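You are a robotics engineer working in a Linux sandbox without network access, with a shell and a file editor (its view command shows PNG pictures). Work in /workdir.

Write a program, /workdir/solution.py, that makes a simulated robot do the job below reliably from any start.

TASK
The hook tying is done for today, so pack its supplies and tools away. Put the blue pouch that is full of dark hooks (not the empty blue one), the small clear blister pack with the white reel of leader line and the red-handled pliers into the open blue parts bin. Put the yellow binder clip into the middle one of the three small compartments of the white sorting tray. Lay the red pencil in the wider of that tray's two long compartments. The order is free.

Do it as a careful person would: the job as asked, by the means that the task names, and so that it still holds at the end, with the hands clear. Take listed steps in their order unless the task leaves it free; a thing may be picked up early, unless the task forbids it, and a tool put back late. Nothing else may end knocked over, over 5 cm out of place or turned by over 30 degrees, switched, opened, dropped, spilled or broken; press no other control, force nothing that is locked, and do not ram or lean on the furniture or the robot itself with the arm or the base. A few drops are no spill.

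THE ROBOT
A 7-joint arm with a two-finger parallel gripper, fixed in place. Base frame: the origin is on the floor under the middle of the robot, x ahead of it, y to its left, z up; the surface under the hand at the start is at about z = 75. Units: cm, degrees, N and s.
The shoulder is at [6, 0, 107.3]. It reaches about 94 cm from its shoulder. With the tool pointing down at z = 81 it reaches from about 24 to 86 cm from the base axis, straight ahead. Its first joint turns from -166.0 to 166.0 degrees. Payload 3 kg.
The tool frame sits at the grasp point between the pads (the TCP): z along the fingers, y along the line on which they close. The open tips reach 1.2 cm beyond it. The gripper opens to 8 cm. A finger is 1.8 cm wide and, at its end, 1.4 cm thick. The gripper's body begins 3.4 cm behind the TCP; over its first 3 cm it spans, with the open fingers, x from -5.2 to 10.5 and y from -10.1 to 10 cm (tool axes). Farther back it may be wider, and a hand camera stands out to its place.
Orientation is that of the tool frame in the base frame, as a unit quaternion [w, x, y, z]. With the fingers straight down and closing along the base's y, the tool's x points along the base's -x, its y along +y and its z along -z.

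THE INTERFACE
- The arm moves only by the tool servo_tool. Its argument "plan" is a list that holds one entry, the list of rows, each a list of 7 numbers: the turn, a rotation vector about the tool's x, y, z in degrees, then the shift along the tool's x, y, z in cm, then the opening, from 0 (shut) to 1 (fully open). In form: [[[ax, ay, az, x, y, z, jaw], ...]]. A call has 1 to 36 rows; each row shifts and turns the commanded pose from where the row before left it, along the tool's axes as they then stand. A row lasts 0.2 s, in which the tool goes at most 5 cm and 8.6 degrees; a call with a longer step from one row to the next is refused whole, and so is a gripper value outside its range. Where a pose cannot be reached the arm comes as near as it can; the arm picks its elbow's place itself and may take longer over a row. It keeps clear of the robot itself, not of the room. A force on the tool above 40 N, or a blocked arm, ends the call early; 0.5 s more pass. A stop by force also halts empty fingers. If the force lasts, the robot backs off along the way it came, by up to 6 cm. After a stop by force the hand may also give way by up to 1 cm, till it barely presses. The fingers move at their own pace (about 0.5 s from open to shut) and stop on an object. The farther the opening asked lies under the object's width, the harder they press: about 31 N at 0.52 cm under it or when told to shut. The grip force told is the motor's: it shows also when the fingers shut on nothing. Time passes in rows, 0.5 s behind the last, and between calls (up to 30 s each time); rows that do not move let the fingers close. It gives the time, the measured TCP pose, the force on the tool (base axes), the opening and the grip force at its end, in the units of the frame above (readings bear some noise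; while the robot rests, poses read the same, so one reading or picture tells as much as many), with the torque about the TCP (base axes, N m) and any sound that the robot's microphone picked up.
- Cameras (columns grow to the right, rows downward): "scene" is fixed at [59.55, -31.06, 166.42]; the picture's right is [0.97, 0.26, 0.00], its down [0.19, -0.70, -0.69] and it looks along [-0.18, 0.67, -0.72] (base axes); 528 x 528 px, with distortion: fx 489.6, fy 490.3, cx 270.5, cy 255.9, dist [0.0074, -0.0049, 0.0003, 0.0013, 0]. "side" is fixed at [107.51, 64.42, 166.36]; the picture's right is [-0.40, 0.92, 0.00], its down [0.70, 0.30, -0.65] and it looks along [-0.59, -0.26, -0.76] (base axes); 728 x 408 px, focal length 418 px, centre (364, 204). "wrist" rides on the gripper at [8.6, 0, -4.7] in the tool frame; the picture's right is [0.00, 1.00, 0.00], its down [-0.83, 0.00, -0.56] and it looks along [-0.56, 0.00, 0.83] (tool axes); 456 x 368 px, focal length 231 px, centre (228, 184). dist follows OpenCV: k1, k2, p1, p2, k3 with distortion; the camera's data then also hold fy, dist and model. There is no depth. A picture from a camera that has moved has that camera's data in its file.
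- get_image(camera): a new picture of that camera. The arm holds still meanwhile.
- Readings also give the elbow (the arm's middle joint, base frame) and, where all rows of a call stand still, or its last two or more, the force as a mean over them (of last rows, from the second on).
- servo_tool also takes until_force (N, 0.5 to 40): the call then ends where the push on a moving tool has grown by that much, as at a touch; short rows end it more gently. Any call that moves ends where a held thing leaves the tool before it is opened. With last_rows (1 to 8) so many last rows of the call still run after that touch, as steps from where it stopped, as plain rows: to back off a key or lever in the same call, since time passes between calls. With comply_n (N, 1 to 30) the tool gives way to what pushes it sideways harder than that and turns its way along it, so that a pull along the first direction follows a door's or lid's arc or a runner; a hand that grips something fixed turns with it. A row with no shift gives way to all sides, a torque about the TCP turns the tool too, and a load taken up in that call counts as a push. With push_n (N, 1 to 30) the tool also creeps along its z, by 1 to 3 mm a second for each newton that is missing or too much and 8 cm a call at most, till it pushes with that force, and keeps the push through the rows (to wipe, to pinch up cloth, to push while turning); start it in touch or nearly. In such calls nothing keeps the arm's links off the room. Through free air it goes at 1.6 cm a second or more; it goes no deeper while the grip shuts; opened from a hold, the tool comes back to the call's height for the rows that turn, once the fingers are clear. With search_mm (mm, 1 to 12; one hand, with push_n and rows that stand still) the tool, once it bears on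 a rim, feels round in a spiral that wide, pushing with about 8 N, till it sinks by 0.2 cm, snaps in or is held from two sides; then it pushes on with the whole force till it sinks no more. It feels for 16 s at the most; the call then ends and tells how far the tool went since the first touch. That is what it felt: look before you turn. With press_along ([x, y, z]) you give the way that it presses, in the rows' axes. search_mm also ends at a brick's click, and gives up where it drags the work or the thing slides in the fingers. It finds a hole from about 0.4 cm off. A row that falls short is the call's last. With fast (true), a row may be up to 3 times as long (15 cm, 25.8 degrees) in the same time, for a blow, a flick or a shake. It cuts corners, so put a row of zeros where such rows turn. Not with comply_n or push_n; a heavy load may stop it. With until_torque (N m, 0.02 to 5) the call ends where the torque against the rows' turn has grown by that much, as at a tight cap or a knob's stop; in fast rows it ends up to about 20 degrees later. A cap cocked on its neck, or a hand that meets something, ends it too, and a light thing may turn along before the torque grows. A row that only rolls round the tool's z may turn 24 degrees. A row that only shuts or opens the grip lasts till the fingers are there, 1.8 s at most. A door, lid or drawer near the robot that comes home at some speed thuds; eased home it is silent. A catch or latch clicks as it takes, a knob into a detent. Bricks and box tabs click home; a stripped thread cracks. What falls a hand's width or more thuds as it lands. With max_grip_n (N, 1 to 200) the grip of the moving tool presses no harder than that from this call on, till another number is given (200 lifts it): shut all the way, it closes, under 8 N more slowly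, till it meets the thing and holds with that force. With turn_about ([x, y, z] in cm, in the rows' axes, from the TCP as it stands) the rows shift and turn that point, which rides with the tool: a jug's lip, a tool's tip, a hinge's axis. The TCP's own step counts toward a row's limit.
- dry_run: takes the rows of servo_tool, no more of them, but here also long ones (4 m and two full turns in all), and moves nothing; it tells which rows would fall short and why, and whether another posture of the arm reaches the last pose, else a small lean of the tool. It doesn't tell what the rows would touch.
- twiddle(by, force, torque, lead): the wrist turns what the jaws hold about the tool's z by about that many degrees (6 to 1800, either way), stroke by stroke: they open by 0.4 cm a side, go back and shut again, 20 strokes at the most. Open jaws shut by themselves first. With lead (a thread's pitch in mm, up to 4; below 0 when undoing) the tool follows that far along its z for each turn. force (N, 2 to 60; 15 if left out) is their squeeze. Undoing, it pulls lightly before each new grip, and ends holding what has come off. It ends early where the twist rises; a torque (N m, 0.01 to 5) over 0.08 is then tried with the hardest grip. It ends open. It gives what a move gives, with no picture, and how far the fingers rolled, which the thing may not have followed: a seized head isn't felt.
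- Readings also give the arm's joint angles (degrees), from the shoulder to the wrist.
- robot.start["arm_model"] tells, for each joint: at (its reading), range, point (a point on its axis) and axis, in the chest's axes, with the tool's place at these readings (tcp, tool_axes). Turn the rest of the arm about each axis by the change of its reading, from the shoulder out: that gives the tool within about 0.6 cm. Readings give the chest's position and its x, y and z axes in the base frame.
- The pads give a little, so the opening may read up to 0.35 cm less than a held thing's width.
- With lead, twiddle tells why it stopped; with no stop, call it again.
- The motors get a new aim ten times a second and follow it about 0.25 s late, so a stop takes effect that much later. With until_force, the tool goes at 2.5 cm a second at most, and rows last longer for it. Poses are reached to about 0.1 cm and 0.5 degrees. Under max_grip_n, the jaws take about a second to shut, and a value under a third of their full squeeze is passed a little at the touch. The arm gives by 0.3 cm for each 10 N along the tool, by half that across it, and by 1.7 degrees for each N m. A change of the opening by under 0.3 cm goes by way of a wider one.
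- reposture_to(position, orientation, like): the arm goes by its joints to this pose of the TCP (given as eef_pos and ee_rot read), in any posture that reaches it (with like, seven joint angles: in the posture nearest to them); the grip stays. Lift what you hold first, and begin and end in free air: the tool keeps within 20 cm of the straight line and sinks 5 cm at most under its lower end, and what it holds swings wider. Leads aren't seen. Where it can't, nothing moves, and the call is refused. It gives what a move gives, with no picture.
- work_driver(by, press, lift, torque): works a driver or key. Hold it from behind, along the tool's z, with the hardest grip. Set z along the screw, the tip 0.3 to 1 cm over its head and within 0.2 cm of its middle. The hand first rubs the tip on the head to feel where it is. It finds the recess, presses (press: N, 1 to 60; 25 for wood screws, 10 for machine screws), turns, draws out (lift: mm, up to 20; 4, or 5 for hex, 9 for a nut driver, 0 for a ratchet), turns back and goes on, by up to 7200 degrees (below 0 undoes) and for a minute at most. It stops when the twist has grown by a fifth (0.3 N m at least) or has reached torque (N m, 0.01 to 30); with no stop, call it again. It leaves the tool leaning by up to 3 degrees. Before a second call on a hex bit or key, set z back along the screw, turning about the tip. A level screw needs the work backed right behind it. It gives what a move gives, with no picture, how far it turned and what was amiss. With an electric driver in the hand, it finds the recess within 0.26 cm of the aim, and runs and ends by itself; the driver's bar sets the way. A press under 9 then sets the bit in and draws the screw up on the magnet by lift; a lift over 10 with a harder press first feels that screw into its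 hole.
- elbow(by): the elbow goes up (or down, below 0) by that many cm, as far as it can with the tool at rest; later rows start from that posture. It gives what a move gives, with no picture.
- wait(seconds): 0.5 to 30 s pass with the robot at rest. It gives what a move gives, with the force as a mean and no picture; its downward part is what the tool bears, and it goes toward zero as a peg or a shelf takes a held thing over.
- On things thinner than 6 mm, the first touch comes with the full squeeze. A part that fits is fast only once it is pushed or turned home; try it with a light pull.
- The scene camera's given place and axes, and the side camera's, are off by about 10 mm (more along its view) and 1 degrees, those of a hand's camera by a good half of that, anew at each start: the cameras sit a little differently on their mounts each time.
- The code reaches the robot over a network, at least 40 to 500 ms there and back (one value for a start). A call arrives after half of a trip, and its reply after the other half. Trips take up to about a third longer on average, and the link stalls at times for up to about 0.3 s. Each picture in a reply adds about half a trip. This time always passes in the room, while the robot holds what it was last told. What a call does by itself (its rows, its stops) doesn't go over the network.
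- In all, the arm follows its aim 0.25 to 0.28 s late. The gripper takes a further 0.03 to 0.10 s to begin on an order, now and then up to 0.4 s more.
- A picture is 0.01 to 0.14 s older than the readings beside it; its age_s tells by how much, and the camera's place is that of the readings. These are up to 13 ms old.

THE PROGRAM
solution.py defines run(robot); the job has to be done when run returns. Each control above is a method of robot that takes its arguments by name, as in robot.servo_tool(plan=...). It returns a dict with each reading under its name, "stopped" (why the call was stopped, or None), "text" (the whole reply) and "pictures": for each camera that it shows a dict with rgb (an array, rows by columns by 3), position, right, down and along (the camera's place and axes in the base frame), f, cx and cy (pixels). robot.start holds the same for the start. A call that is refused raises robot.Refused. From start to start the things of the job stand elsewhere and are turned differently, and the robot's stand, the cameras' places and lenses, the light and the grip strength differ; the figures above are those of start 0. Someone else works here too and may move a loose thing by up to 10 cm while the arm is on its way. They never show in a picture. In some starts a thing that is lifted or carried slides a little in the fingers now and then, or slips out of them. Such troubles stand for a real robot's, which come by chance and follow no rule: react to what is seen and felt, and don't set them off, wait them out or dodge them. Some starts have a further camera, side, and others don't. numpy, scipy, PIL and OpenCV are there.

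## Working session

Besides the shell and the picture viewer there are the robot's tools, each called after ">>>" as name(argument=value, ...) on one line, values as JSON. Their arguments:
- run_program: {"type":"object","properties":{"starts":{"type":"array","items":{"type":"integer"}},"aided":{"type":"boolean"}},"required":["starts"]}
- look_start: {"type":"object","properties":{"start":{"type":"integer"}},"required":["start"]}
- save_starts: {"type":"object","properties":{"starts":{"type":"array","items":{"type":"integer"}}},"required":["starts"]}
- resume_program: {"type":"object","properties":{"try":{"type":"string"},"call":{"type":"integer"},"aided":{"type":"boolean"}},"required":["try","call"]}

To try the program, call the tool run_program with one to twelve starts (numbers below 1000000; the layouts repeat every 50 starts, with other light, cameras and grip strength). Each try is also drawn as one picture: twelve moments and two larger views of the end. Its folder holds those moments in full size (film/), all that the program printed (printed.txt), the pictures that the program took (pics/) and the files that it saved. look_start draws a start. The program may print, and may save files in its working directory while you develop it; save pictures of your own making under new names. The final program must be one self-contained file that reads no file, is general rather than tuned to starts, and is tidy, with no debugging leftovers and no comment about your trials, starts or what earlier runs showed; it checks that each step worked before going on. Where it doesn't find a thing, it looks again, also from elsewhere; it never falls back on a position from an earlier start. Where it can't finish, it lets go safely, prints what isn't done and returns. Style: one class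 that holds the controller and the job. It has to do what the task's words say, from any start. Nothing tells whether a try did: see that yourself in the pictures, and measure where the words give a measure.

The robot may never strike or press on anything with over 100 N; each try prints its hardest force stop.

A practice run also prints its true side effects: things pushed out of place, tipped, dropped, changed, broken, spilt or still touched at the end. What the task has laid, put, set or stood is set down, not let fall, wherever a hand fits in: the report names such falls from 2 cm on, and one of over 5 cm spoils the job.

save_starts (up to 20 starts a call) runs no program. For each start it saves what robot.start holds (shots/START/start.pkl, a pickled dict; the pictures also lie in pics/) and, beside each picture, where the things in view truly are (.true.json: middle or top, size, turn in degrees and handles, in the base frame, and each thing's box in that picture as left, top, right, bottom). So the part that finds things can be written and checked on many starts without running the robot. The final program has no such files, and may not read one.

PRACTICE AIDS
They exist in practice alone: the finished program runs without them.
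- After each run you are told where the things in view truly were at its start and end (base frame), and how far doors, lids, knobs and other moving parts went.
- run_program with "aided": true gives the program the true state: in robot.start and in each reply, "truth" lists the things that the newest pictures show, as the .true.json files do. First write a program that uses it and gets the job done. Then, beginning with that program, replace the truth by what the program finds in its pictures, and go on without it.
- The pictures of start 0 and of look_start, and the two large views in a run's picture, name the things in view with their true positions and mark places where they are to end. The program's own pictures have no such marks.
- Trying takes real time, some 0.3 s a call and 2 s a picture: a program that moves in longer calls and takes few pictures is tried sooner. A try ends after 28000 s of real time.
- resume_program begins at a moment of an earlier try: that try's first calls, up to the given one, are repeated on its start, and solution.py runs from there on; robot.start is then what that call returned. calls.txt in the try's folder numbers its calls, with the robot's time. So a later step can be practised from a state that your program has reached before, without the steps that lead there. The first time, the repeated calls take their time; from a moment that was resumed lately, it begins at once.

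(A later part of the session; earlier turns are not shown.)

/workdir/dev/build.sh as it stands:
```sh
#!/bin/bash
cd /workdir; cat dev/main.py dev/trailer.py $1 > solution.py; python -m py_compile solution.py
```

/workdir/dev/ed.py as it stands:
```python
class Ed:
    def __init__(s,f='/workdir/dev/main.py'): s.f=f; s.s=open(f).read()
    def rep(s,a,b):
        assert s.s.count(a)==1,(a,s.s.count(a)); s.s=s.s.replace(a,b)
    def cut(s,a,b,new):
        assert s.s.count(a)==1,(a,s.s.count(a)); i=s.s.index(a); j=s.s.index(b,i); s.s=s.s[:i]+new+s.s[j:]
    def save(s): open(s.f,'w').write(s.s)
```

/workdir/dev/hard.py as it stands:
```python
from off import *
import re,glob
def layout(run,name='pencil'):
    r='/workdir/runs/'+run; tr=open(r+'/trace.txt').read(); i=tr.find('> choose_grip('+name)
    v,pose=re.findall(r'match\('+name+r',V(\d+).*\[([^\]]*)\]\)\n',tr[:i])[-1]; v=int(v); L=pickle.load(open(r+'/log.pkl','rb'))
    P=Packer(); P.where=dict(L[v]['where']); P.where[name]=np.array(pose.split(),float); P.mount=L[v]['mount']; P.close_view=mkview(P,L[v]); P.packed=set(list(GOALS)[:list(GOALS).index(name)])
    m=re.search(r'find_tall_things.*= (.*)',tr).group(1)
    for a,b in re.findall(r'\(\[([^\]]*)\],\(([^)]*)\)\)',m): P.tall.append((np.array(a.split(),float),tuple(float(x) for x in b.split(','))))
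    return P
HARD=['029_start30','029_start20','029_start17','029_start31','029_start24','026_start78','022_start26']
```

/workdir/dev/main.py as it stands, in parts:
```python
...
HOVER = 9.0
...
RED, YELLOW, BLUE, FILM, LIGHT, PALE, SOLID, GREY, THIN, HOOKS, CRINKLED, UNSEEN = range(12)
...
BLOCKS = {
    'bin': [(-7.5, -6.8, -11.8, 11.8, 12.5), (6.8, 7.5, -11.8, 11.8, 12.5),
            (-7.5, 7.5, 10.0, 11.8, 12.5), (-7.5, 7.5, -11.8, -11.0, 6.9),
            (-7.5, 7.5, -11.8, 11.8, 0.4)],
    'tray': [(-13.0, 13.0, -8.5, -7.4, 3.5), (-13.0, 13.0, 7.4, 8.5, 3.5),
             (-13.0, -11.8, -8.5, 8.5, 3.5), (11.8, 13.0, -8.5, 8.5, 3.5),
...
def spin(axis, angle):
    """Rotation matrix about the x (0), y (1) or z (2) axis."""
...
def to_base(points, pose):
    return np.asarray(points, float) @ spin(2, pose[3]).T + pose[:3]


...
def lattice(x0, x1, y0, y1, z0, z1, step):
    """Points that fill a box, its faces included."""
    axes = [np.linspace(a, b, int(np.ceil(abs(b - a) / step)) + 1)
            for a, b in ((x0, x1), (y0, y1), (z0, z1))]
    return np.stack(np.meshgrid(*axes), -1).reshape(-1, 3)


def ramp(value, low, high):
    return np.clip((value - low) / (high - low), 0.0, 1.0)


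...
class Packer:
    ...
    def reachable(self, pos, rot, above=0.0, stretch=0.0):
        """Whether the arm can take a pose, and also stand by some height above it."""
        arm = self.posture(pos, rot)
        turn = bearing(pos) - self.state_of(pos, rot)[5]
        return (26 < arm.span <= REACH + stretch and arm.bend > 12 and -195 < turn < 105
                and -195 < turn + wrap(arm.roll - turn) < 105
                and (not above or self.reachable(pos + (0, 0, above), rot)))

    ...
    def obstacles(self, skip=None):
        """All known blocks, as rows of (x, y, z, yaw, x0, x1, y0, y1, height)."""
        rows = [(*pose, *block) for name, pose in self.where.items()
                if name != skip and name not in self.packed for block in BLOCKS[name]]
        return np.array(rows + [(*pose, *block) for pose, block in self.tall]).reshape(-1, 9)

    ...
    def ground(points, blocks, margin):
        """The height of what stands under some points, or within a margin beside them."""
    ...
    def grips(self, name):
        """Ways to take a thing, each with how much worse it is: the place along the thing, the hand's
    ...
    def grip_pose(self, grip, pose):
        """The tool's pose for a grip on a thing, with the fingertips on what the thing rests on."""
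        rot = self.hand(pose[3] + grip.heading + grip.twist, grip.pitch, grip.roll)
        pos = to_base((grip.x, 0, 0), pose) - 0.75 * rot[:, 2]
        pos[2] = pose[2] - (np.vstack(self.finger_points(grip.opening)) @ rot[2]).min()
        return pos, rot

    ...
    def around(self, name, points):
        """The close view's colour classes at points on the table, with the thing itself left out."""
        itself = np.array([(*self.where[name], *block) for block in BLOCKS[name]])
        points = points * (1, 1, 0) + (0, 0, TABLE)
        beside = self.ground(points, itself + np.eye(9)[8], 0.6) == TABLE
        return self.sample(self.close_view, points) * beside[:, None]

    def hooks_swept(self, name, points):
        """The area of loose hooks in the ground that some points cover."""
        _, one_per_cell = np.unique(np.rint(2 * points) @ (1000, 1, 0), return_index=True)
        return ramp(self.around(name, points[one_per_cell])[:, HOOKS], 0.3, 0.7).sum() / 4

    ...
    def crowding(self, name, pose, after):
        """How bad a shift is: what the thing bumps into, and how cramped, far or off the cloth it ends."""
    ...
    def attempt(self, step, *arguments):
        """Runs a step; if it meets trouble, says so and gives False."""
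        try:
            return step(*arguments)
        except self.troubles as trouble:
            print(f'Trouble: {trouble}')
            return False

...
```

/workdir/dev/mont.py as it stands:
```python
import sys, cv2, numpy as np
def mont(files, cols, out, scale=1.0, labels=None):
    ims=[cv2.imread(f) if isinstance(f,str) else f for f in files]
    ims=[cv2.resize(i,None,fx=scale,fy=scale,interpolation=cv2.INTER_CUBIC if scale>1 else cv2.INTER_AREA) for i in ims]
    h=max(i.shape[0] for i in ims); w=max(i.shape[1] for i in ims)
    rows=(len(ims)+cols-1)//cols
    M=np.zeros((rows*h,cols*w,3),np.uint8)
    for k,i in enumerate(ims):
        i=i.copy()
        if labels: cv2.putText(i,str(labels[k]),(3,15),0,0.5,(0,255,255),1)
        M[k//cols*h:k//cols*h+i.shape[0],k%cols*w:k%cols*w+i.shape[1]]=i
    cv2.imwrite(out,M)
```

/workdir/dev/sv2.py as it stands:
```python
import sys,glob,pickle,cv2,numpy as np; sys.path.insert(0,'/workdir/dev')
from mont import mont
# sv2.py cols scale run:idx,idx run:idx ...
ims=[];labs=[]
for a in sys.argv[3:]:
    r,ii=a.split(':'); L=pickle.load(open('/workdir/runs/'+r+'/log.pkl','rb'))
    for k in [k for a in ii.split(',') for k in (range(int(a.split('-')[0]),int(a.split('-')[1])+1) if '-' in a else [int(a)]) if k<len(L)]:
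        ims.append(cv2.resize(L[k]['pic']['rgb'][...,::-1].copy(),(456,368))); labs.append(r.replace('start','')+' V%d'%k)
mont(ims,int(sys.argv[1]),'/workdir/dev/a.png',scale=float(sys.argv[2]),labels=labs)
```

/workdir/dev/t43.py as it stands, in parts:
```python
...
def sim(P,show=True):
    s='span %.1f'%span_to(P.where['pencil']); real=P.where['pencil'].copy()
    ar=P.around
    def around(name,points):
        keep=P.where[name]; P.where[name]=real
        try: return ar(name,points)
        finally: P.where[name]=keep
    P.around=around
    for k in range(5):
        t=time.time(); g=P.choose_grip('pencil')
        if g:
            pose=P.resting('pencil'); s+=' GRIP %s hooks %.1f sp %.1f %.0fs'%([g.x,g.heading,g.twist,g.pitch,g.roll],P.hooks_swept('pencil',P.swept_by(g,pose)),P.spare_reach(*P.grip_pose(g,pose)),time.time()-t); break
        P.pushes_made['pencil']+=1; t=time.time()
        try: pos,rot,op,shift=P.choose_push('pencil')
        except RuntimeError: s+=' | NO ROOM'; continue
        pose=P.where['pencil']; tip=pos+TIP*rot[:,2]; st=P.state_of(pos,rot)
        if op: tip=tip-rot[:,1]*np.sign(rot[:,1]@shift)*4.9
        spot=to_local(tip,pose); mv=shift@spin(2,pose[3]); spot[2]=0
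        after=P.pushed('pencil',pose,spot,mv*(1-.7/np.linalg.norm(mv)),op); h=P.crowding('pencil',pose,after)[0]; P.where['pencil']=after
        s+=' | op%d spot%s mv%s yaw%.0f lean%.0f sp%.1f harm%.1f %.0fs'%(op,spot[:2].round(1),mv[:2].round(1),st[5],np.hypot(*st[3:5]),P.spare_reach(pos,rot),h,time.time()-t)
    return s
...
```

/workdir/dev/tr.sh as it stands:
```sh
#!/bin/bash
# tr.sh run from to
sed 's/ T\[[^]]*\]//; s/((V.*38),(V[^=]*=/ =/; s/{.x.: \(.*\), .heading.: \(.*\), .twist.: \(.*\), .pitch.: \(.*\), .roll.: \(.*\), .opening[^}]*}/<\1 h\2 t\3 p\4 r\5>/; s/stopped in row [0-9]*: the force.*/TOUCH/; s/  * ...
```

```bash
cd /workdir/dev && python - <<'EOF'
from ed import Ed
e=Ed()
e.rep('''    @staticmethod
    def finger_points(opening):''','''    @staticmethod
    @functools.lru_cache(maxsize=64)
    def finger_points(opening):''')
e.save()
EOF
export OMP_NUM_THREADS=1 OPENBLAS_NUM_THREADS=1; python t43.py 045_start188 045_start238 043_start188 045_start223 043_start178 > o1.txt 2>&1 & 
cd /workdir/dev; export OMP_NUM_THREADS=1 OPENBLAS_NUM_THREADS=1; python t43.py 042_start37 042_start87 043_start174 043_start170 043_start153 > o2.txt 2>&1; wait; cat o1.txt o2.txt
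```

```text
045_start188 span 87.0 | op8 spot[ 2.  -2.1] mv[0.  1.5] yaw130 lean30 sp-0.2 harm0.3 9s | op8 spot[-10.3   0. ] mv[ 5. -0.] yaw160 lean40 sp-0.5 harm0.4 22s GRIP [6, 0, 45, 35, 0] hooks 0.0 sp 0.4 1s
045_start238 span 87.0 | op8 spot[ 2.  -2.1] mv[0.  1.5] yaw130 lean30 sp-0.3 harm0.1 8s | op8 spot[-10.3   0. ] mv[ 5. -0.] yaw160 lean40 sp-0.5 harm0.1 20s GRIP [6, 0, 45, 35, 0] hooks 0.0 sp 0.3 1s
043_start188 span 87.1 | op8 spot[ 2.  -2.1] mv[0.  1.5] yaw130 lean30 sp-0.3 harm0.1 9s | op8 spot[-10.3   0. ] mv[5. 0.] yaw160 lean40 sp-0.6 harm0.4 21s GRIP [6, 0, 45, 35, 0] hooks 0.0 sp 0.3 1s
045_start223 span 80.7 GRIP [6, 0, 0, 10, 0] hooks 0.0 sp 0.3 1s
043_start178 span 84.3 GRIP [6, 0, 15, 28, 0] hooks 0.0 sp 0.3 0s
042_start37 span 83.6 | op8 spot[ 6.5 -2.1] mv[0. 3.] yaw80 lean25 sp0.6 harm0.0 4s | op0 spot[ 4.5 -2.1] mv[0.  1.5] yaw200 lean20 sp0.5 harm0.0 8s GRIP [6, 0, 30, 28, 0] hooks 0.0 sp 0.5 1s
042_start87 span 84.1 | op8 spot[ 6.5 -2.1] mv[0. 5.] yaw80 lean25 sp0.1 harm0.0 5s GRIP [6, 0, 15, 35, 0] hooks 0.0 sp 0.2 0s
043_start174 span 86.1 | op0 spot[ 6.5 -2.1] mv[0. 5.] yaw180 lean30 sp0.2 harm0.0 9s GRIP [6, 0, 0, 35, 0] hooks 0.0 sp 1.2 0s
043_start170 span 85.0 | op8 spot[ 2.  -2.1] mv[0. 5.] yaw150 lean20 sp-0.2 harm0.0 9s GRIP [6, 0, 0, 0, 0] hooks 0.0 sp 0.0 1s
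043_start153 span 78.7 GRIP [-6, 180, 0, 0, 0] hooks 0.0 sp 6.1 1s
```

```bash
cd /workdir && cat > dev/x_pencil.py <<'EOF'

def MAIN(P):
    P.attempt(P.survey)
    for n in ('pliers', 'pack', 'pouch', 'clip'): P.where.pop(n, None) if n == 'zzz' else None
    print(P.attempt(P.pack_away, 'pencil') or P.attempt(P.pack_away, 'pencil'))
EOF
dev/build.sh dev/x_pencil.py
```

```text
(no output)
```

>>> run_program(starts=[188,238,38,88,138,87,37,170], aided=true)

```text
start 188: the program ran to its end; ended at 245 s after 95 calls; force stops 0; side effects: hook was pushed out of place; picture: runs/046_start188/film.png
truly, at the start (base frame, cm): hook pouch middle [73.3, 16.9, 76.0]; blue bin top [51.9, -16.9, 75.4], turned -67.0 degrees; leader line pack middle [55.9, 24.1, 76.0], turned -3.0 degrees; rig tray top [44.8, 59.5, 75.4], turned -5.0 degrees; pliers middle [47.3, 11.5, 75.8], turned -88.0 degrees; pencil middle [92.3, -12.1, 75.4], turned 89.0 degrees; rig tray top [45.3, 65.4, 75.4], turned -5.0 degrees
truly, at the end (base frame, cm): hook pouch middle [73.3, 16.9, 76.0]; blue bin top [51.9, -16.9, 75.4], turned -67.0 degrees; leader line pack middle [55.9, 24.1, 76.0], turned -3.0 degrees; rig tray top [44.8, 59.5, 75.4], turned -5.0 degrees; pliers middle [47.3, 11.5, 75.8], turned -88.0 degrees; pencil middle [45.5, 64.8, 75.8], turned 172.0 degrees; rig tray top [45.3, 65.4, 75.4], turned -5.0 degrees; sorting tray middle [45.1, 63.3, 76.7], turned -5.0 degrees; spool of braid middle [73.0, 60.0, 76.1], turned -98.0 degrees; clip jaw middle [48.8, 33.3, 75.9], turned to -0.0 degrees (shut 0.0, open 24.0); magnifying glass middle [72.0, 45.0, 75.9], turned -10.0 degrees; long wooden rule middle [81.0, 71.1, 75.1], turned 0.0 degrees
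truly, parts that move: clip jaw turns from 0 (shut) to 24 (open) degrees: -0 at the start, -0 to -0 on the way, -0 at the end
True

start 238: the program ran to its end; ended at 363 s after 140 calls; force stops 0; side effects: none; picture: runs/046_start238/film.png
truly, at the start (base frame, cm): hook pouch middle [73.3, 16.9, 76.0]; blue bin top [51.9, -16.9, 75.4], turned -67.0 degrees; leader line pack middle [55.9, 24.1, 76.0], turned -3.0 degrees; binder clip middle [49.8, 33.7, 75.4], turned 20.0 degrees; rig tray top [44.8, 59.5, 75.4], turned -5.0 degrees; pliers middle [47.3, 11.5, 75.8], turned -88.0 degrees; pencil middle [92.3, -12.1, 75.4], turned 89.0 degrees; rig tray top [45.3, 65.4, 75.4], turned -5.0 degrees; parts bin middle [51.9, -16.9, 81.2], turned -67.0 degrees
truly, at the end (base frame, cm): hook pouch middle [73.3, 16.9, 76.0]; blue bin top [51.9, -16.9, 75.4], turned -67.0 degrees; leader line pack middle [55.9, 24.1, 76.0], turned -3.0 degrees; binder clip middle [49.8, 33.7, 75.4], turned 20.0 degrees; rig tray top [44.8, 59.5, 75.4], turned -5.0 degrees; pliers middle [47.3, 11.5, 75.8], turned -88.0 degrees; pencil middle [46.0, 65.5, 75.8], turned 178.0 degrees; rig tray top [45.3, 65.4, 75.4], turned -5.0 degrees; sorting tray middle [45.1, 63.3, 76.7], turned -5.0 degrees; spool of braid middle [73.0, 60.0, 76.1], turned -98.0 degrees; clip jaw middle [48.8, 33.3, 75.9], turned to -0.0 degrees (shut 0.0, open 24.0); magnifying glass middle [72.0, 45.0, 75.9], turned -10.0 degrees; long wooden rule middle [81.0, 71.1, 75.1], turned 0.0 degrees
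truly, parts that move: clip jaw turns from 0 (shut) to 24 (open) degrees: -0 at the start, -0 to -0 on the way, -0 at the end
Trouble: no proper hold on the pencil
Trouble: stopped in row 8: the held thing left the tool; the commanded pose is now the measured one
True

start 38: the program ran to its end; ended at 237 s after 82 calls; force stops 0; side effects: hook was pushed out of place; picture: runs/046_start38/film.png
truly, at the start (base frame, cm): hook pouch middle [73.3, 16.9, 76.0]; blue bin top [51.9, -16.9, 75.4], turned -67.0 degrees; leader line pack middle [55.9, 24.1, 76.0], turned -3.0 degrees; binder clip middle [49.8, 33.7, 75.4], turned 20.0 degrees; rig tray top [44.8, 59.5, 75.4], turned -5.0 degrees; pliers middle [47.3, 11.5, 75.8], turned -88.0 degrees; pencil middle [92.3, -12.1, 75.4], turned 89.0 degrees; rig tray top [45.3, 65.4, 75.4], turned -5.0 degrees; parts bin middle [51.9, -16.9, 81.2], turned -67.0 degrees
truly, at the end (base frame, cm): hook pouch middle [73.3, 16.9, 76.0]; leader line pack middle [55.9, 24.1, 76.0], turned -3.0 degrees; binder clip middle [49.8, 33.7, 75.4], turned 20.0 degrees; rig tray top [44.8, 59.5, 75.4], turned -5.0 degrees; pliers middle [47.3, 11.5, 75.8], turned -88.0 degrees; pencil middle [45.7, 65.4, 75.8], turned 176.0 degrees; rig tray top [45.3, 65.4, 75.4], turned -5.0 degrees; sorting tray middle [45.1, 63.3, 76.7], turned -5.0 degrees; spool of braid middle [73.0, 60.0, 76.1], turned -98.0 degrees; magnifying glass middle [72.0, 45.0, 75.9], turned -10.0 degrees; long wooden rule middle [81.0, 71.1, 75.1], turned 0.0 degrees
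truly, parts that move: clip jaw turns from 0 (shut) to 24 (open) degrees: -0 at the start, -0 to -0 on the way, -0 at the end
True

start 88: the program ran to its end; ended at 275 s after 105 calls; force stops 0; side effects: hook was pushed out of place; picture: runs/046_start88/film.png
truly, at the start (base frame, cm): hook pouch middle [73.3, 16.9, 76.0]; blue bin top [51.9, -16.9, 75.4], turned -67.0 degrees; leader line pack middle [55.9, 24.1, 76.0], turned -3.0 degrees; binder clip middle [49.8, 33.7, 75.4], turned 20.0 degrees; rig tray top [44.8, 59.5, 75.4], turned -5.0 degrees; pliers middle [47.3, 11.5, 75.8], turned -88.0 degrees; pencil middle [92.3, -12.1, 75.4], turned 89.0 degrees; rig tray top [45.3, 65.4, 75.4], turned -5.0 degrees; clip jaw middle [48.8, 33.3, 75.9], turned to -0.0 degrees (shut 0.0, open 24.0); parts bin middle [51.9, -16.9, 81.2], turned -67.0 degrees
truly, at the end (base frame, cm): hook pouch middle [73.3, 16.9, 76.0]; blue bin top [51.9, -16.9, 75.4], turned -67.0 degrees; leader line pack middle [55.9, 24.1, 76.0], turned -3.0 degrees; binder clip middle [49.8, 33.7, 75.4], turned 20.0 degrees; rig tray top [44.8, 59.5, 75.4], turned -5.0 degrees; pliers middle [47.3, 11.5, 75.8], turned -88.0 degrees; pencil middle [45.9, 65.3, 75.8], turned 175.0 degrees; rig tray top [45.3, 65.4, 75.4], turned -5.0 degrees; sorting tray middle [45.1, 63.3, 76.7], turned -5.0 degrees; spool of braid middle [73.0, 60.0, 76.1], turned -98.0 degrees; clip jaw middle [48.8, 33.3, 75.9], turned to -0.0 degrees (shut 0.0, open 24.0); magnifying glass middle [72.0, 45.0, 75.9], turned -10.0 degrees; long wooden rule middle [81.0, 71.1, 75.1], turned 0.0 degrees
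truly, parts that move: clip jaw turns from 0 (shut) to 24 (open) degrees: -0 at the start, -0 to -0 on the way, -0 at the end
Trouble: no proper hold on the pencil
True

start 138: the program ran to its end; ended at 350 s after 116 calls; force stops 0; side effects: none; picture: runs/046_start138/film.png
truly, at the start (base frame, cm): hook pouch middle [73.3, 16.9, 76.0]; blue bin top [51.9, -16.9, 75.4], turned -67.0 degrees; leader line pack middle [55.9, 24.1, 76.0], turned -3.0 degrees; binder clip middle [49.8, 33.7, 75.4], turned 20.0 degrees; rig tray top [44.8, 59.5, 75.4], turned -5.0 degrees; pliers middle [47.3, 11.5, 75.8], turned -88.0 degrees; pencil middle [92.3, -12.1, 75.4], turned 89.0 degrees; rig tray top [45.3, 65.4, 75.4], turned -5.0 degrees; parts bin middle [51.9, -16.9, 81.2], turned -67.0 degrees
truly, at the end (base frame, cm): hook pouch middle [73.3, 16.9, 76.0]; blue bin top [51.9, -16.9, 75.4], turned -67.0 degrees; leader line pack middle [55.9, 24.1, 76.0], turned -3.0 degrees; binder clip middle [49.8, 33.7, 75.4], turned 20.0 degrees; rig tray top [44.8, 59.6, 75.4], turned -5.0 degrees; pliers middle [47.3, 11.5, 75.8], turned -88.0 degrees; pencil middle [46.1, 65.7, 75.8], turned 176.0 degrees; rig tray top [45.3, 65.6, 75.4], turned -5.0 degrees; sorting tray middle [45.1, 63.4, 76.7], turned -5.0 degrees; spool of braid middle [73.0, 60.0, 76.1], turned -98.0 degrees; clip jaw middle [48.8, 33.3, 75.9], turned to -0.0 degrees (shut 0.0, open 24.0); magnifying glass middle [72.0, 45.0, 75.9], turned -10.0 degrees; long wooden rule middle [81.0, 71.1, 75.1], turned 0.0 degrees
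truly, parts that move: clip jaw turns from 0 (shut) to 24 (open) degrees: -0 at the start, -0 to -0 on the way, -0 at the end
Trouble: no proper hold on the pencil
Trouble: no proper hold on the pencil
True

start 87: the program ran to its end; ended at 194 s after 77 calls; force stops 0; side effects: none; picture: runs/046_start87/film.png
truly, at the start (base frame, cm): hook pouch middle [57.5, 60.3, 76.0]; leader line pack middle [33.1, 33.7, 76.0], turned -47.0 degrees; binder clip middle [32.1, 56.2, 75.4], turned -163.0 degrees; rig tray top [5.7, 74.0, 75.4], turned -138.0 degrees; pliers middle [42.7, 43.1, 75.8], turned 149.0 degrees; pencil middle [78.5, 42.4, 75.4], turned 108.0 degrees; rig tray top [9.6, 69.6, 75.4], turned -138.0 degrees
truly, at the end (base frame, cm): hook pouch middle [57.5, 60.3, 76.0]; leader line pack middle [33.1, 33.7, 76.0], turned -47.0 degrees; binder clip middle [32.1, 56.2, 75.4], turned -163.0 degrees; rig tray top [5.7, 74.0, 75.4], turned -138.0 degrees; pliers middle [42.7, 43.1, 75.8], turned 149.0 degrees; pencil middle [9.9, 69.9, 75.8], turned -138.0 degrees; rig tray top [9.6, 69.6, 75.4], turned -138.0 degrees; sorting tray middle [8.2, 71.1, 76.7], turned -138.0 degrees; clip jaw middle [33.0, 56.5, 75.9], turned to -0.0 degrees (shut 0.0, open 24.0); spool of braid middle [26.9, 90.5, 76.1], turned -53.0 degrees; magnifying glass middle [36.8, 79.2, 75.9], turned 35.0 degrees; long wooden rule middle [24.7, 104.0, 75.1], turned 45.0 degrees
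truly, parts that move: clip jaw turns from 0 (shut) to 24 (open) degrees: -0 at the start, -0 to -0 on the way, -0 at the end
True

start 37: the program ran to its end; ended at 229 s after 86 calls; force stops 0; side effects: none; picture: runs/046_start37/film.png
truly, at the start (base frame, cm): hook pouch middle [57.5, 60.3, 76.0]; blue bin top [69.4, 26.5, 75.4], turned 64.0 degrees; leader line pack middle [33.1, 33.7, 76.0], turned -47.0 degrees; binder clip middle [32.0, 56.2, 75.4], turned -163.0 degrees; rig tray top [5.6, 74.0, 75.4], turned -138.0 degrees; pliers middle [42.7, 43.1, 75.8], turned 149.0 degrees; pencil middle [78.5, 42.5, 75.4], turned 108.0 degrees; rig tray top [9.6, 69.6, 75.4], turned -138.0 degrees
truly, at the end (base frame, cm): hook pouch middle [57.5, 60.3, 76.0]; blue bin top [69.4, 26.5, 75.4], turned 64.0 degrees; leader line pack middle [33.1, 33.7, 76.0], turned -47.0 degrees; binder clip middle [32.0, 56.2, 75.4], turned -163.0 degrees; rig tray top [5.6, 74.0, 75.4], turned -138.0 degrees; pliers middle [42.7, 43.1, 75.8], turned 149.0 degrees; pencil middle [10.2, 70.2, 75.8], turned -138.0 degrees; rig tray top [9.6, 69.6, 75.4], turned -138.0 degrees; sorting tray middle [8.2, 71.1, 76.7], turned -138.0 degrees; clip jaw middle [33.0, 56.5, 75.9], turned to -0.0 degrees (shut 0.0, open 24.0); spool of braid middle [26.8, 90.5, 76.1], turned -53.0 degrees; magnifying glass middle [36.7, 79.2, 75.9], turned 35.0 degrees; long wooden rule middle [24.6, 104.0, 75.1], turned 45.0 degrees
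truly, parts that move: clip jaw turns from 0 (shut) to 24 (open) degrees: -0 at the start, -0 to -0 on the way, -0 at the end
True

start 170: the program ran to its end; ended at 187 s after 70 calls; force stops 0; side effects: none; picture: runs/046_start170/film.png
truly, at the start (base frame, cm): hook pouch middle [54.0, 63.8, 76.0]; blue bin top [73.7, 11.3, 75.4], turned -115.0 degrees; leader line pack middle [27.9, 57.9, 76.0], turned -46.0 degrees; binder clip middle [23.9, 40.6, 75.4], turned 0.0 degrees; rig tray top [3.8, 78.8, 75.4], turned 132.0 degrees; pliers middle [42.5, 37.8, 75.8], turned -127.0 degrees; pencil middle [82.6, 37.4, 75.4], turned 127.0 degrees; rig tray top [-0.6, 74.8, 75.4], turned 132.0 degrees; clip jaw middle [22.9, 40.6, 75.9], turned to -0.0 degrees (shut 0.0, open 24.0)
truly, at the end (base frame, cm): hook pouch middle [54.0, 63.8, 76.0]; blue bin top [73.7, 11.3, 75.4], turned -115.0 degrees; leader line pack middle [27.9, 57.9, 76.0], turned -46.0 degrees; binder clip middle [23.9, 40.6, 75.4], turned 0.0 degrees; rig tray top [3.7, 78.7, 75.4], turned 132.0 degrees; pliers middle [42.5, 37.8, 75.8], turned -127.0 degrees; pencil middle [-0.6, 74.6, 75.8], turned 132.0 degrees; rig tray top [-0.7, 74.8, 75.4], turned 132.0 degrees; sorting tray middle [0.9, 76.2, 76.7], turned 132.0 degrees; spool of braid middle [23.3, 94.1, 76.1], turned -53.0 degrees; magnifying glass middle [33.2, 82.7, 75.9], turned 35.0 degrees
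truly, parts that move: clip jaw turns from 0 (shut) to 24 (open) degrees: -0 at the start, -0 to -0 on the way, -0 at the end
True
```

```bash
cd /workdir && for r in 046_start188 046_start38 046_start88 046_start238 046_start138; do echo == $r; n=$(grep -n '> find(pencil' runs/$r/trace.txt | head -1 | cut -d: -f1); W=150 dev/tr.sh $r $n | grep -v '^ *#' | grep -E 'match\(pencil|choose_push|> pick' | sed -E 's/match\(pencil,(V[0-9]+),.*= \(([0-9.]+),/\1 /; s/choose_push\(pencil\) = /push/; s/> pick\(pencil,/pick/' | tr '\n' ' '; echo; done; python dev/sv2.py 5 0.68 046_start38:18-22 046_start188:18,21,24,25,26
```

```text
== 046_start188
 V21 [ 92.26 -11.69 75. 88.86])  push([ 90.25 -12.41 76.66],R,8.00,[-1.5 0.03 0. ])  V24 [ 91.4 -11.85 75. 91.12])  push([89.32 -4.56 76.64],R,8.00,[-1.5 -0.03 0. ])  V27 [ 90.93 -11.71 75. 99.03]) pick<6 h0 t30 p28 r0>)  V31 [ 44.78 64.97 75.4 172.04]) 
== 046_start38
 V17 [ 92.22 -11.34 75. 88.99])  push([ 90.2 -12.05 76.66],R,8.00,[-1.5 0.03 0. ])  V20 [ 91.37 -11.84 75. 94.1 ])  push([88.5 -3.21 76.64],R,8.00,[-1.5 -0.11 0. ])  V23 [ 90.54 -11.24 75. 103.61]) pick<6 h0 t15 p35 r0>)  V27 [ 44.87 65.55 75.4 176.14]) 
== 046_start88
 V20 [ 92.27 -11.64 75. 89.01])  push([ 90.25 -12.36 76.66],R,8.00,[-1.5 0.03 0. ])  V23 [ 91.75 -12.1 75. 94.96])  push([ 90.14 -20.94 76.66],R,8.00,[-1.49 -0.13 0. ])  V26 [ 90.9 -12.62 75. 83.68]) pick<6 h0 t45 p35 r6>)  V30 [ 94.36 -11.54 75. 120.07]) pick<6 h0 t15 p35 r0>)  V34 [ 45.35 65.38 75.4 175.61]) 
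== 046_start238
 V20 [ 92.27 -11.29 75. 88.69])  push([ 90.17 -16.02 76.66],R,8.00,[-1.5 0.03 0. ])  V23 [ 91.55 -12.6 75. 85.94])  push([ 88.77 -19.16 76.66],R,8.00,[-1.5 0.11 0. ])  V26 [ 91.14 -12.3 75. 77.63])  V27 [ 91.16 -12.54 75. 77.93])  push([ 87.04 -20.43 76.66],R,8.00,[-1.47 0.31 0. ])  V30 [ 91.05 -12.71 75. 69.38])  V31 [ 91.12 -12.84 75. 69.66]) pick<-4 h0 t45 p35 r6>)  V35 [ 89.21 -12.94 75. 94.09]) pick<6 h0 t15 p20 r6>)  V39 [ 90.42 -11.09 75. 109.45]) pick<6 h0 t0 p20 r6>)  V43 [45.19 65.38 75.4 -1.51]) 
== 046_start138
 V19 [ 92.31 -11.6 75. 88.65])  push([ 90.31 -12.32 76.66],R,8.00,[-1.5 0.04 0. ])  V22 [ 91.64 -11.88 75. 91.41])  push([ 89.27 -20.09 76.66],R,8.00,[-1.5 -0.04 0. ])  V25 [ 91.14 -11.86 75. 86.08]) pick<6 h0 t45 p28 r6>)  V29 [ 93.13 -12.02 75. 103.99]) pick<4 h0 t45 p35 r0>)  V33 [ 94.09 -11.42 75. 130.41]) pick<6 h0 t0 p28 r0>)  V37 [ 45.56 65.77 75.4 176.02]) 
```

View /workdir/dev/a.png

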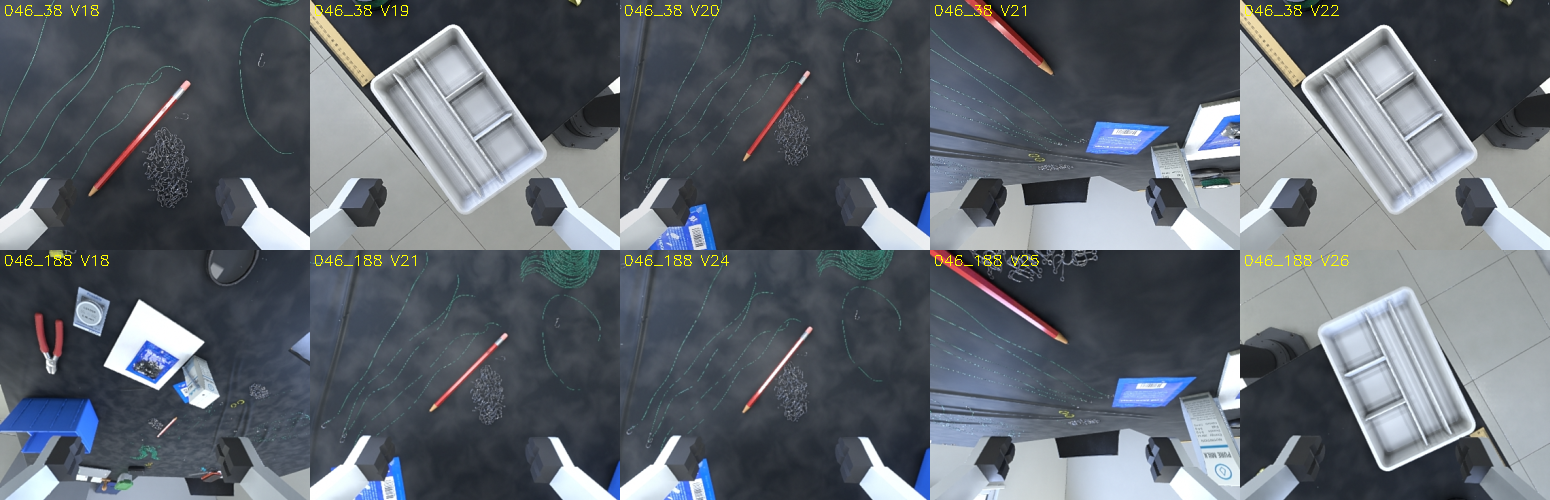

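```bash
cd /workdir/dev && cat > e43.py <<'EOF'
from ed import Ed
e=Ed()
e.rep('''    def hooks_swept(self, name, points):
        """The area of loose hooks in the ground that some points cover."""
        _, one_per_cell = np.unique(np.rint(2 * points) @ (1000, 1, 0), return_index=True)
        return ramp(self.around(name, points[one_per_cell])[:, HOOKS], 0.3, 0.7).sum() / 4

    def swept_by(self, grip, pose):
        """Points that the fingertips and the swinging pencil pass over as a grip shuts."""
''','''    def hooks_under(self, points):
        """The area of loose hooks, near the pencil, in the ground that some points cover."""
        _, one_per_cell = np.unique(np.rint(2 * points) @ (1000, 1, 0), return_index=True)
        return ramp(self.around('pencil', points[one_per_cell])[:, HOOKS], 0.3, 0.7).sum() / 4

    @staticmethod
    def swept_by_push(pose, after):
        """Points that the pencil passes over as it shifts and rolls on a little."""
        shaft = lattice(*BLOCKS['pencil'][0][:4], 0, 0, 0.4)
        start = to_base(shaft, pose)
        step = to_base(shaft, after) - start
        step *= 1 + 1.3 / np.maximum(np.linalg.norm(step, axis=1, keepdims=True), 0.15)
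        return np.linspace(start, start + step, 16).reshape(-1, 3)

    def swept_by_grip(self, grip, pose):
        """Points that the fingertips and the swinging pencil pass over as a grip shuts."""
''')
e.rep("hooks = self.hooks_swept(name, self.swept_by(grip, pose))","hooks = self.hooks_under(self.swept_by_grip(grip, pose))")
e.rep("self.hooks_swept(name, tips) < 0.3","self.hooks_under(tips) < 0.3")
e.rep('''        way = [to_base(outline, pose + part * (after - pose)) for part in np.linspace(1 / 6, 1, 6)]
        bumps = sum(np.maximum(self.ground(at, blocks, 0.0) - pose[2], 0).mean() for at in way[1::2])
''','''        way = [to_base(outline, pose + part * (after - pose)) for part in (0.3, 0.6, 1.0)]
        bumps = sum(np.maximum(self.ground(at, blocks, 0.0) - pose[2], 0).mean() for at in way)
''')
e.rep('''        harm = 10 * bumps + 30 * self.around(name, way[-1])[:, LIGHT].mean()
        if name == 'pencil':
            harm += 6 * self.hooks_swept(name, np.vstack(way))
        return harm, near + far
''','''        return 10 * bumps + 30 * self.around(name, way[-1])[:, LIGHT].mean(), near + far
''')
e.rep('''                harm, cramp = self.crowding(name, pose, after)
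                options.append((harm + cramp, harm, after, stances, opening, spin(2, pose[3]) @ move))
''','''                if name != 'pencil' or self.hooks_under(self.swept_by_push(pose, after)) < 0.3:
                    harm, cramp = self.crowding(name, pose, after)
                    options.append((harm + cramp, harm, after, stances, opening, spin(2, pose[3]) @ move))
''')
e.rep('''        blocks = self.obstacles(name)
        for cost, grip in self.grips(name):
            pos, rot = self.grip_pose(grip, pose)
            if not self.reachable(pos, rot, HOVER):
''','''        blocks = self.obstacles(name)
        for cost, grip in self.grips(name):
            pos, rot = self.grip_pose(grip, pose)
            if not self.reachable(pos, rot, HOVER, stretch=STRETCH * (self.pushes_made[name] >= 2)):
''')
e.rep("stretch=0.6 if opening else 0.0)","stretch=STRETCH * bool(opening))")
e.rep("REACH = 71.0\n","REACH, STRETCH = 71.0, 0.6\n")
e.save()
EOF
python e43.py; awk 'length>112{print FILENAME": "FNR": "length}' main.py; sed -i "s/P.hooks_swept('pencil',P.swept_by(g,pose))/P.hooks_under(P.swept_by_grip(g,pose))/" t43.py; export OMP_NUM_THREADS=1 OPENBLAS_NUM_THREADS=1; python t43.py 045_start188 045_start238 046_start38 046_start88 046_start138 > o1.txt 2>&1 & 
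cd /workdir/dev; export OMP_NUM_THREADS=1 OPENBLAS_NUM_THREADS=1; python t43.py 042_start37 042_start87 043_start174 043_start170 043_start153 045_start223 029_start30 029_start17 029_start31 > o2.txt 2>&1; wait; cat o1.txt o2.txt
```

```text
045_start188 span 87.0 | NO ROOM | op0 spot[6.5 2.1] mv[-0.  -1.5] yaw0 lean25 sp2.0 harm1.2 12s GRIP [6, 0, 45, 35, 6] hooks 0.7 sp -0.6 1s
045_start238 span 87.0 | NO ROOM | op0 spot[6.5 2.1] mv[-0.  -1.5] yaw0 lean25 sp2.0 harm0.8 9s GRIP [4, 0, 45, 35, 6] hooks 0.0 sp -0.6 1s
046_start38 span 87.0 | NO ROOM | op0 spot[6.5 2.1] mv[-0.  -1.5] yaw0 lean25 sp2.1 harm0.6 10s GRIP [6, 0, 45, 35, 6] hooks 0.0 sp -0.6 1s
046_start88 span 87.1 | NO ROOM | op0 spot[10.3  0. ] mv[-1.5  0. ] yaw-0 lean25 sp0.0 harm0.0 11s GRIP [6, 0, 45, 28, 6] hooks 0.5 sp -0.5 1s
046_start138 span 87.1 | NO ROOM | op0 spot[10.3 -0. ] mv[-1.5  0. ] yaw160 lean30 sp0.4 harm0.3 10s GRIP [6, 0, 45, 35, 6] hooks 1.0 sp 0.1 1s
042_start37 span 83.6 | op8 spot[ 6.5 -2.1] mv[0. 3.] yaw80 lean25 sp0.6 harm0.0 5s | op0 spot[ 4.5 -2.1] mv[0.  1.5] yaw200 lean20 sp0.5 harm0.0 13s GRIP [6, 0, 30, 20, 0] hooks 0.0 sp -0.1 2s
042_start87 span 84.1 | op8 spot[ 6.5 -2.1] mv[0. 5.] yaw80 lean25 sp0.1 harm0.0 7s GRIP [6, 0, 15, 35, 0] hooks 0.0 sp 0.2 0s
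043_start174 span 86.1 | op0 spot[ 6.5 -2.1] mv[0. 5.] yaw180 lean30 sp0.2 harm0.0 14s GRIP [6, 0, 0, 35, 0] hooks 0.0 sp 1.2 1s
043_start170 span 85.0 | op8 spot[ 2.  -2.1] mv[0. 5.] yaw150 lean20 sp-0.2 harm0.0 13s GRIP [6, 0, 0, 0, 0] hooks 0.0 sp 0.0 1s
043_start153 span 78.7 GRIP [-6, 180, 0, 0, 0] hooks 0.0 sp 6.1 1s
045_start223 span 80.7 GRIP [6, 0, 0, 10, 0] hooks 0.0 sp 0.3 1s
029_start30 span 78.6 GRIP [6, 0, -15, 35, 0] hooks 0.0 sp 2.8 1s
029_start17 span 81.3 GRIP [-4, 0, 15, 20, 0] hooks 0.0 sp 0.1 1s
029_start31 span 81.5 GRIP [4, 0, 30, 0, 0] hooks 0.0 sp 0.3 1s
```

```bash
cd /workdir; ls; ls dev | head -100; wc -l dev/main.py solution.py; cat dev/build.sh
```

```text
__pycache__
dev
pics
runs
shots
solution.py
start0
a.png
b.png
base.py
binf.pkl
binv.pkl
binviews.py
build.sh
c.png
crumb.py
crumpled.pkl
data.py
droop.py
droop2.py
e1.py
e10.py
e11.py
e12.py
e13.py
e14.py
e15.py
e16.py
e17.py
e18.py
e19.py
e2.py
e20.py
e21.py
e22.py
e23.py
e3.py
e30.py
e31.py
e32.py
e33.py
e34.py
e35.py
e36.py
e37.py
e38.py
e39.py
e4.py
e40.py
e41.py
e42.py
e43.py
e5.py
e6.py
e7.py
e8.py
e9.py
ed.py
ends.py
hard.py
main.py
main_v1.py
main_v10.py
main_v2.py
main_v3.py
main_v4.py
main_v5.py
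main_v6.py
main_v7.py
main_v8.py
main_v9.py
mont.py
mounts.pkl
o1.txt
o2.txt
off.py
old
p.out
pg.py
rel.py
res.py
show.py
slips.py
sv.py
sv2.py
t0.py
t1.py
t10.py
t11.py
t12.py
t13.py
t14.py
t15.py
t16.py
t17.py
t18.py
t19.py
t2.py
t20.py
t21.py
t22.py
t23.py
t24.py
t25.py
t26.py
t27.py
t28.py
  1330 dev/main.py
  1382 solution.py
  2712 total
#!/bin/bash
cd /workdir; cat dev/main.py dev/trailer.py $1 > solution.py; python -m py_compile solution.py
```

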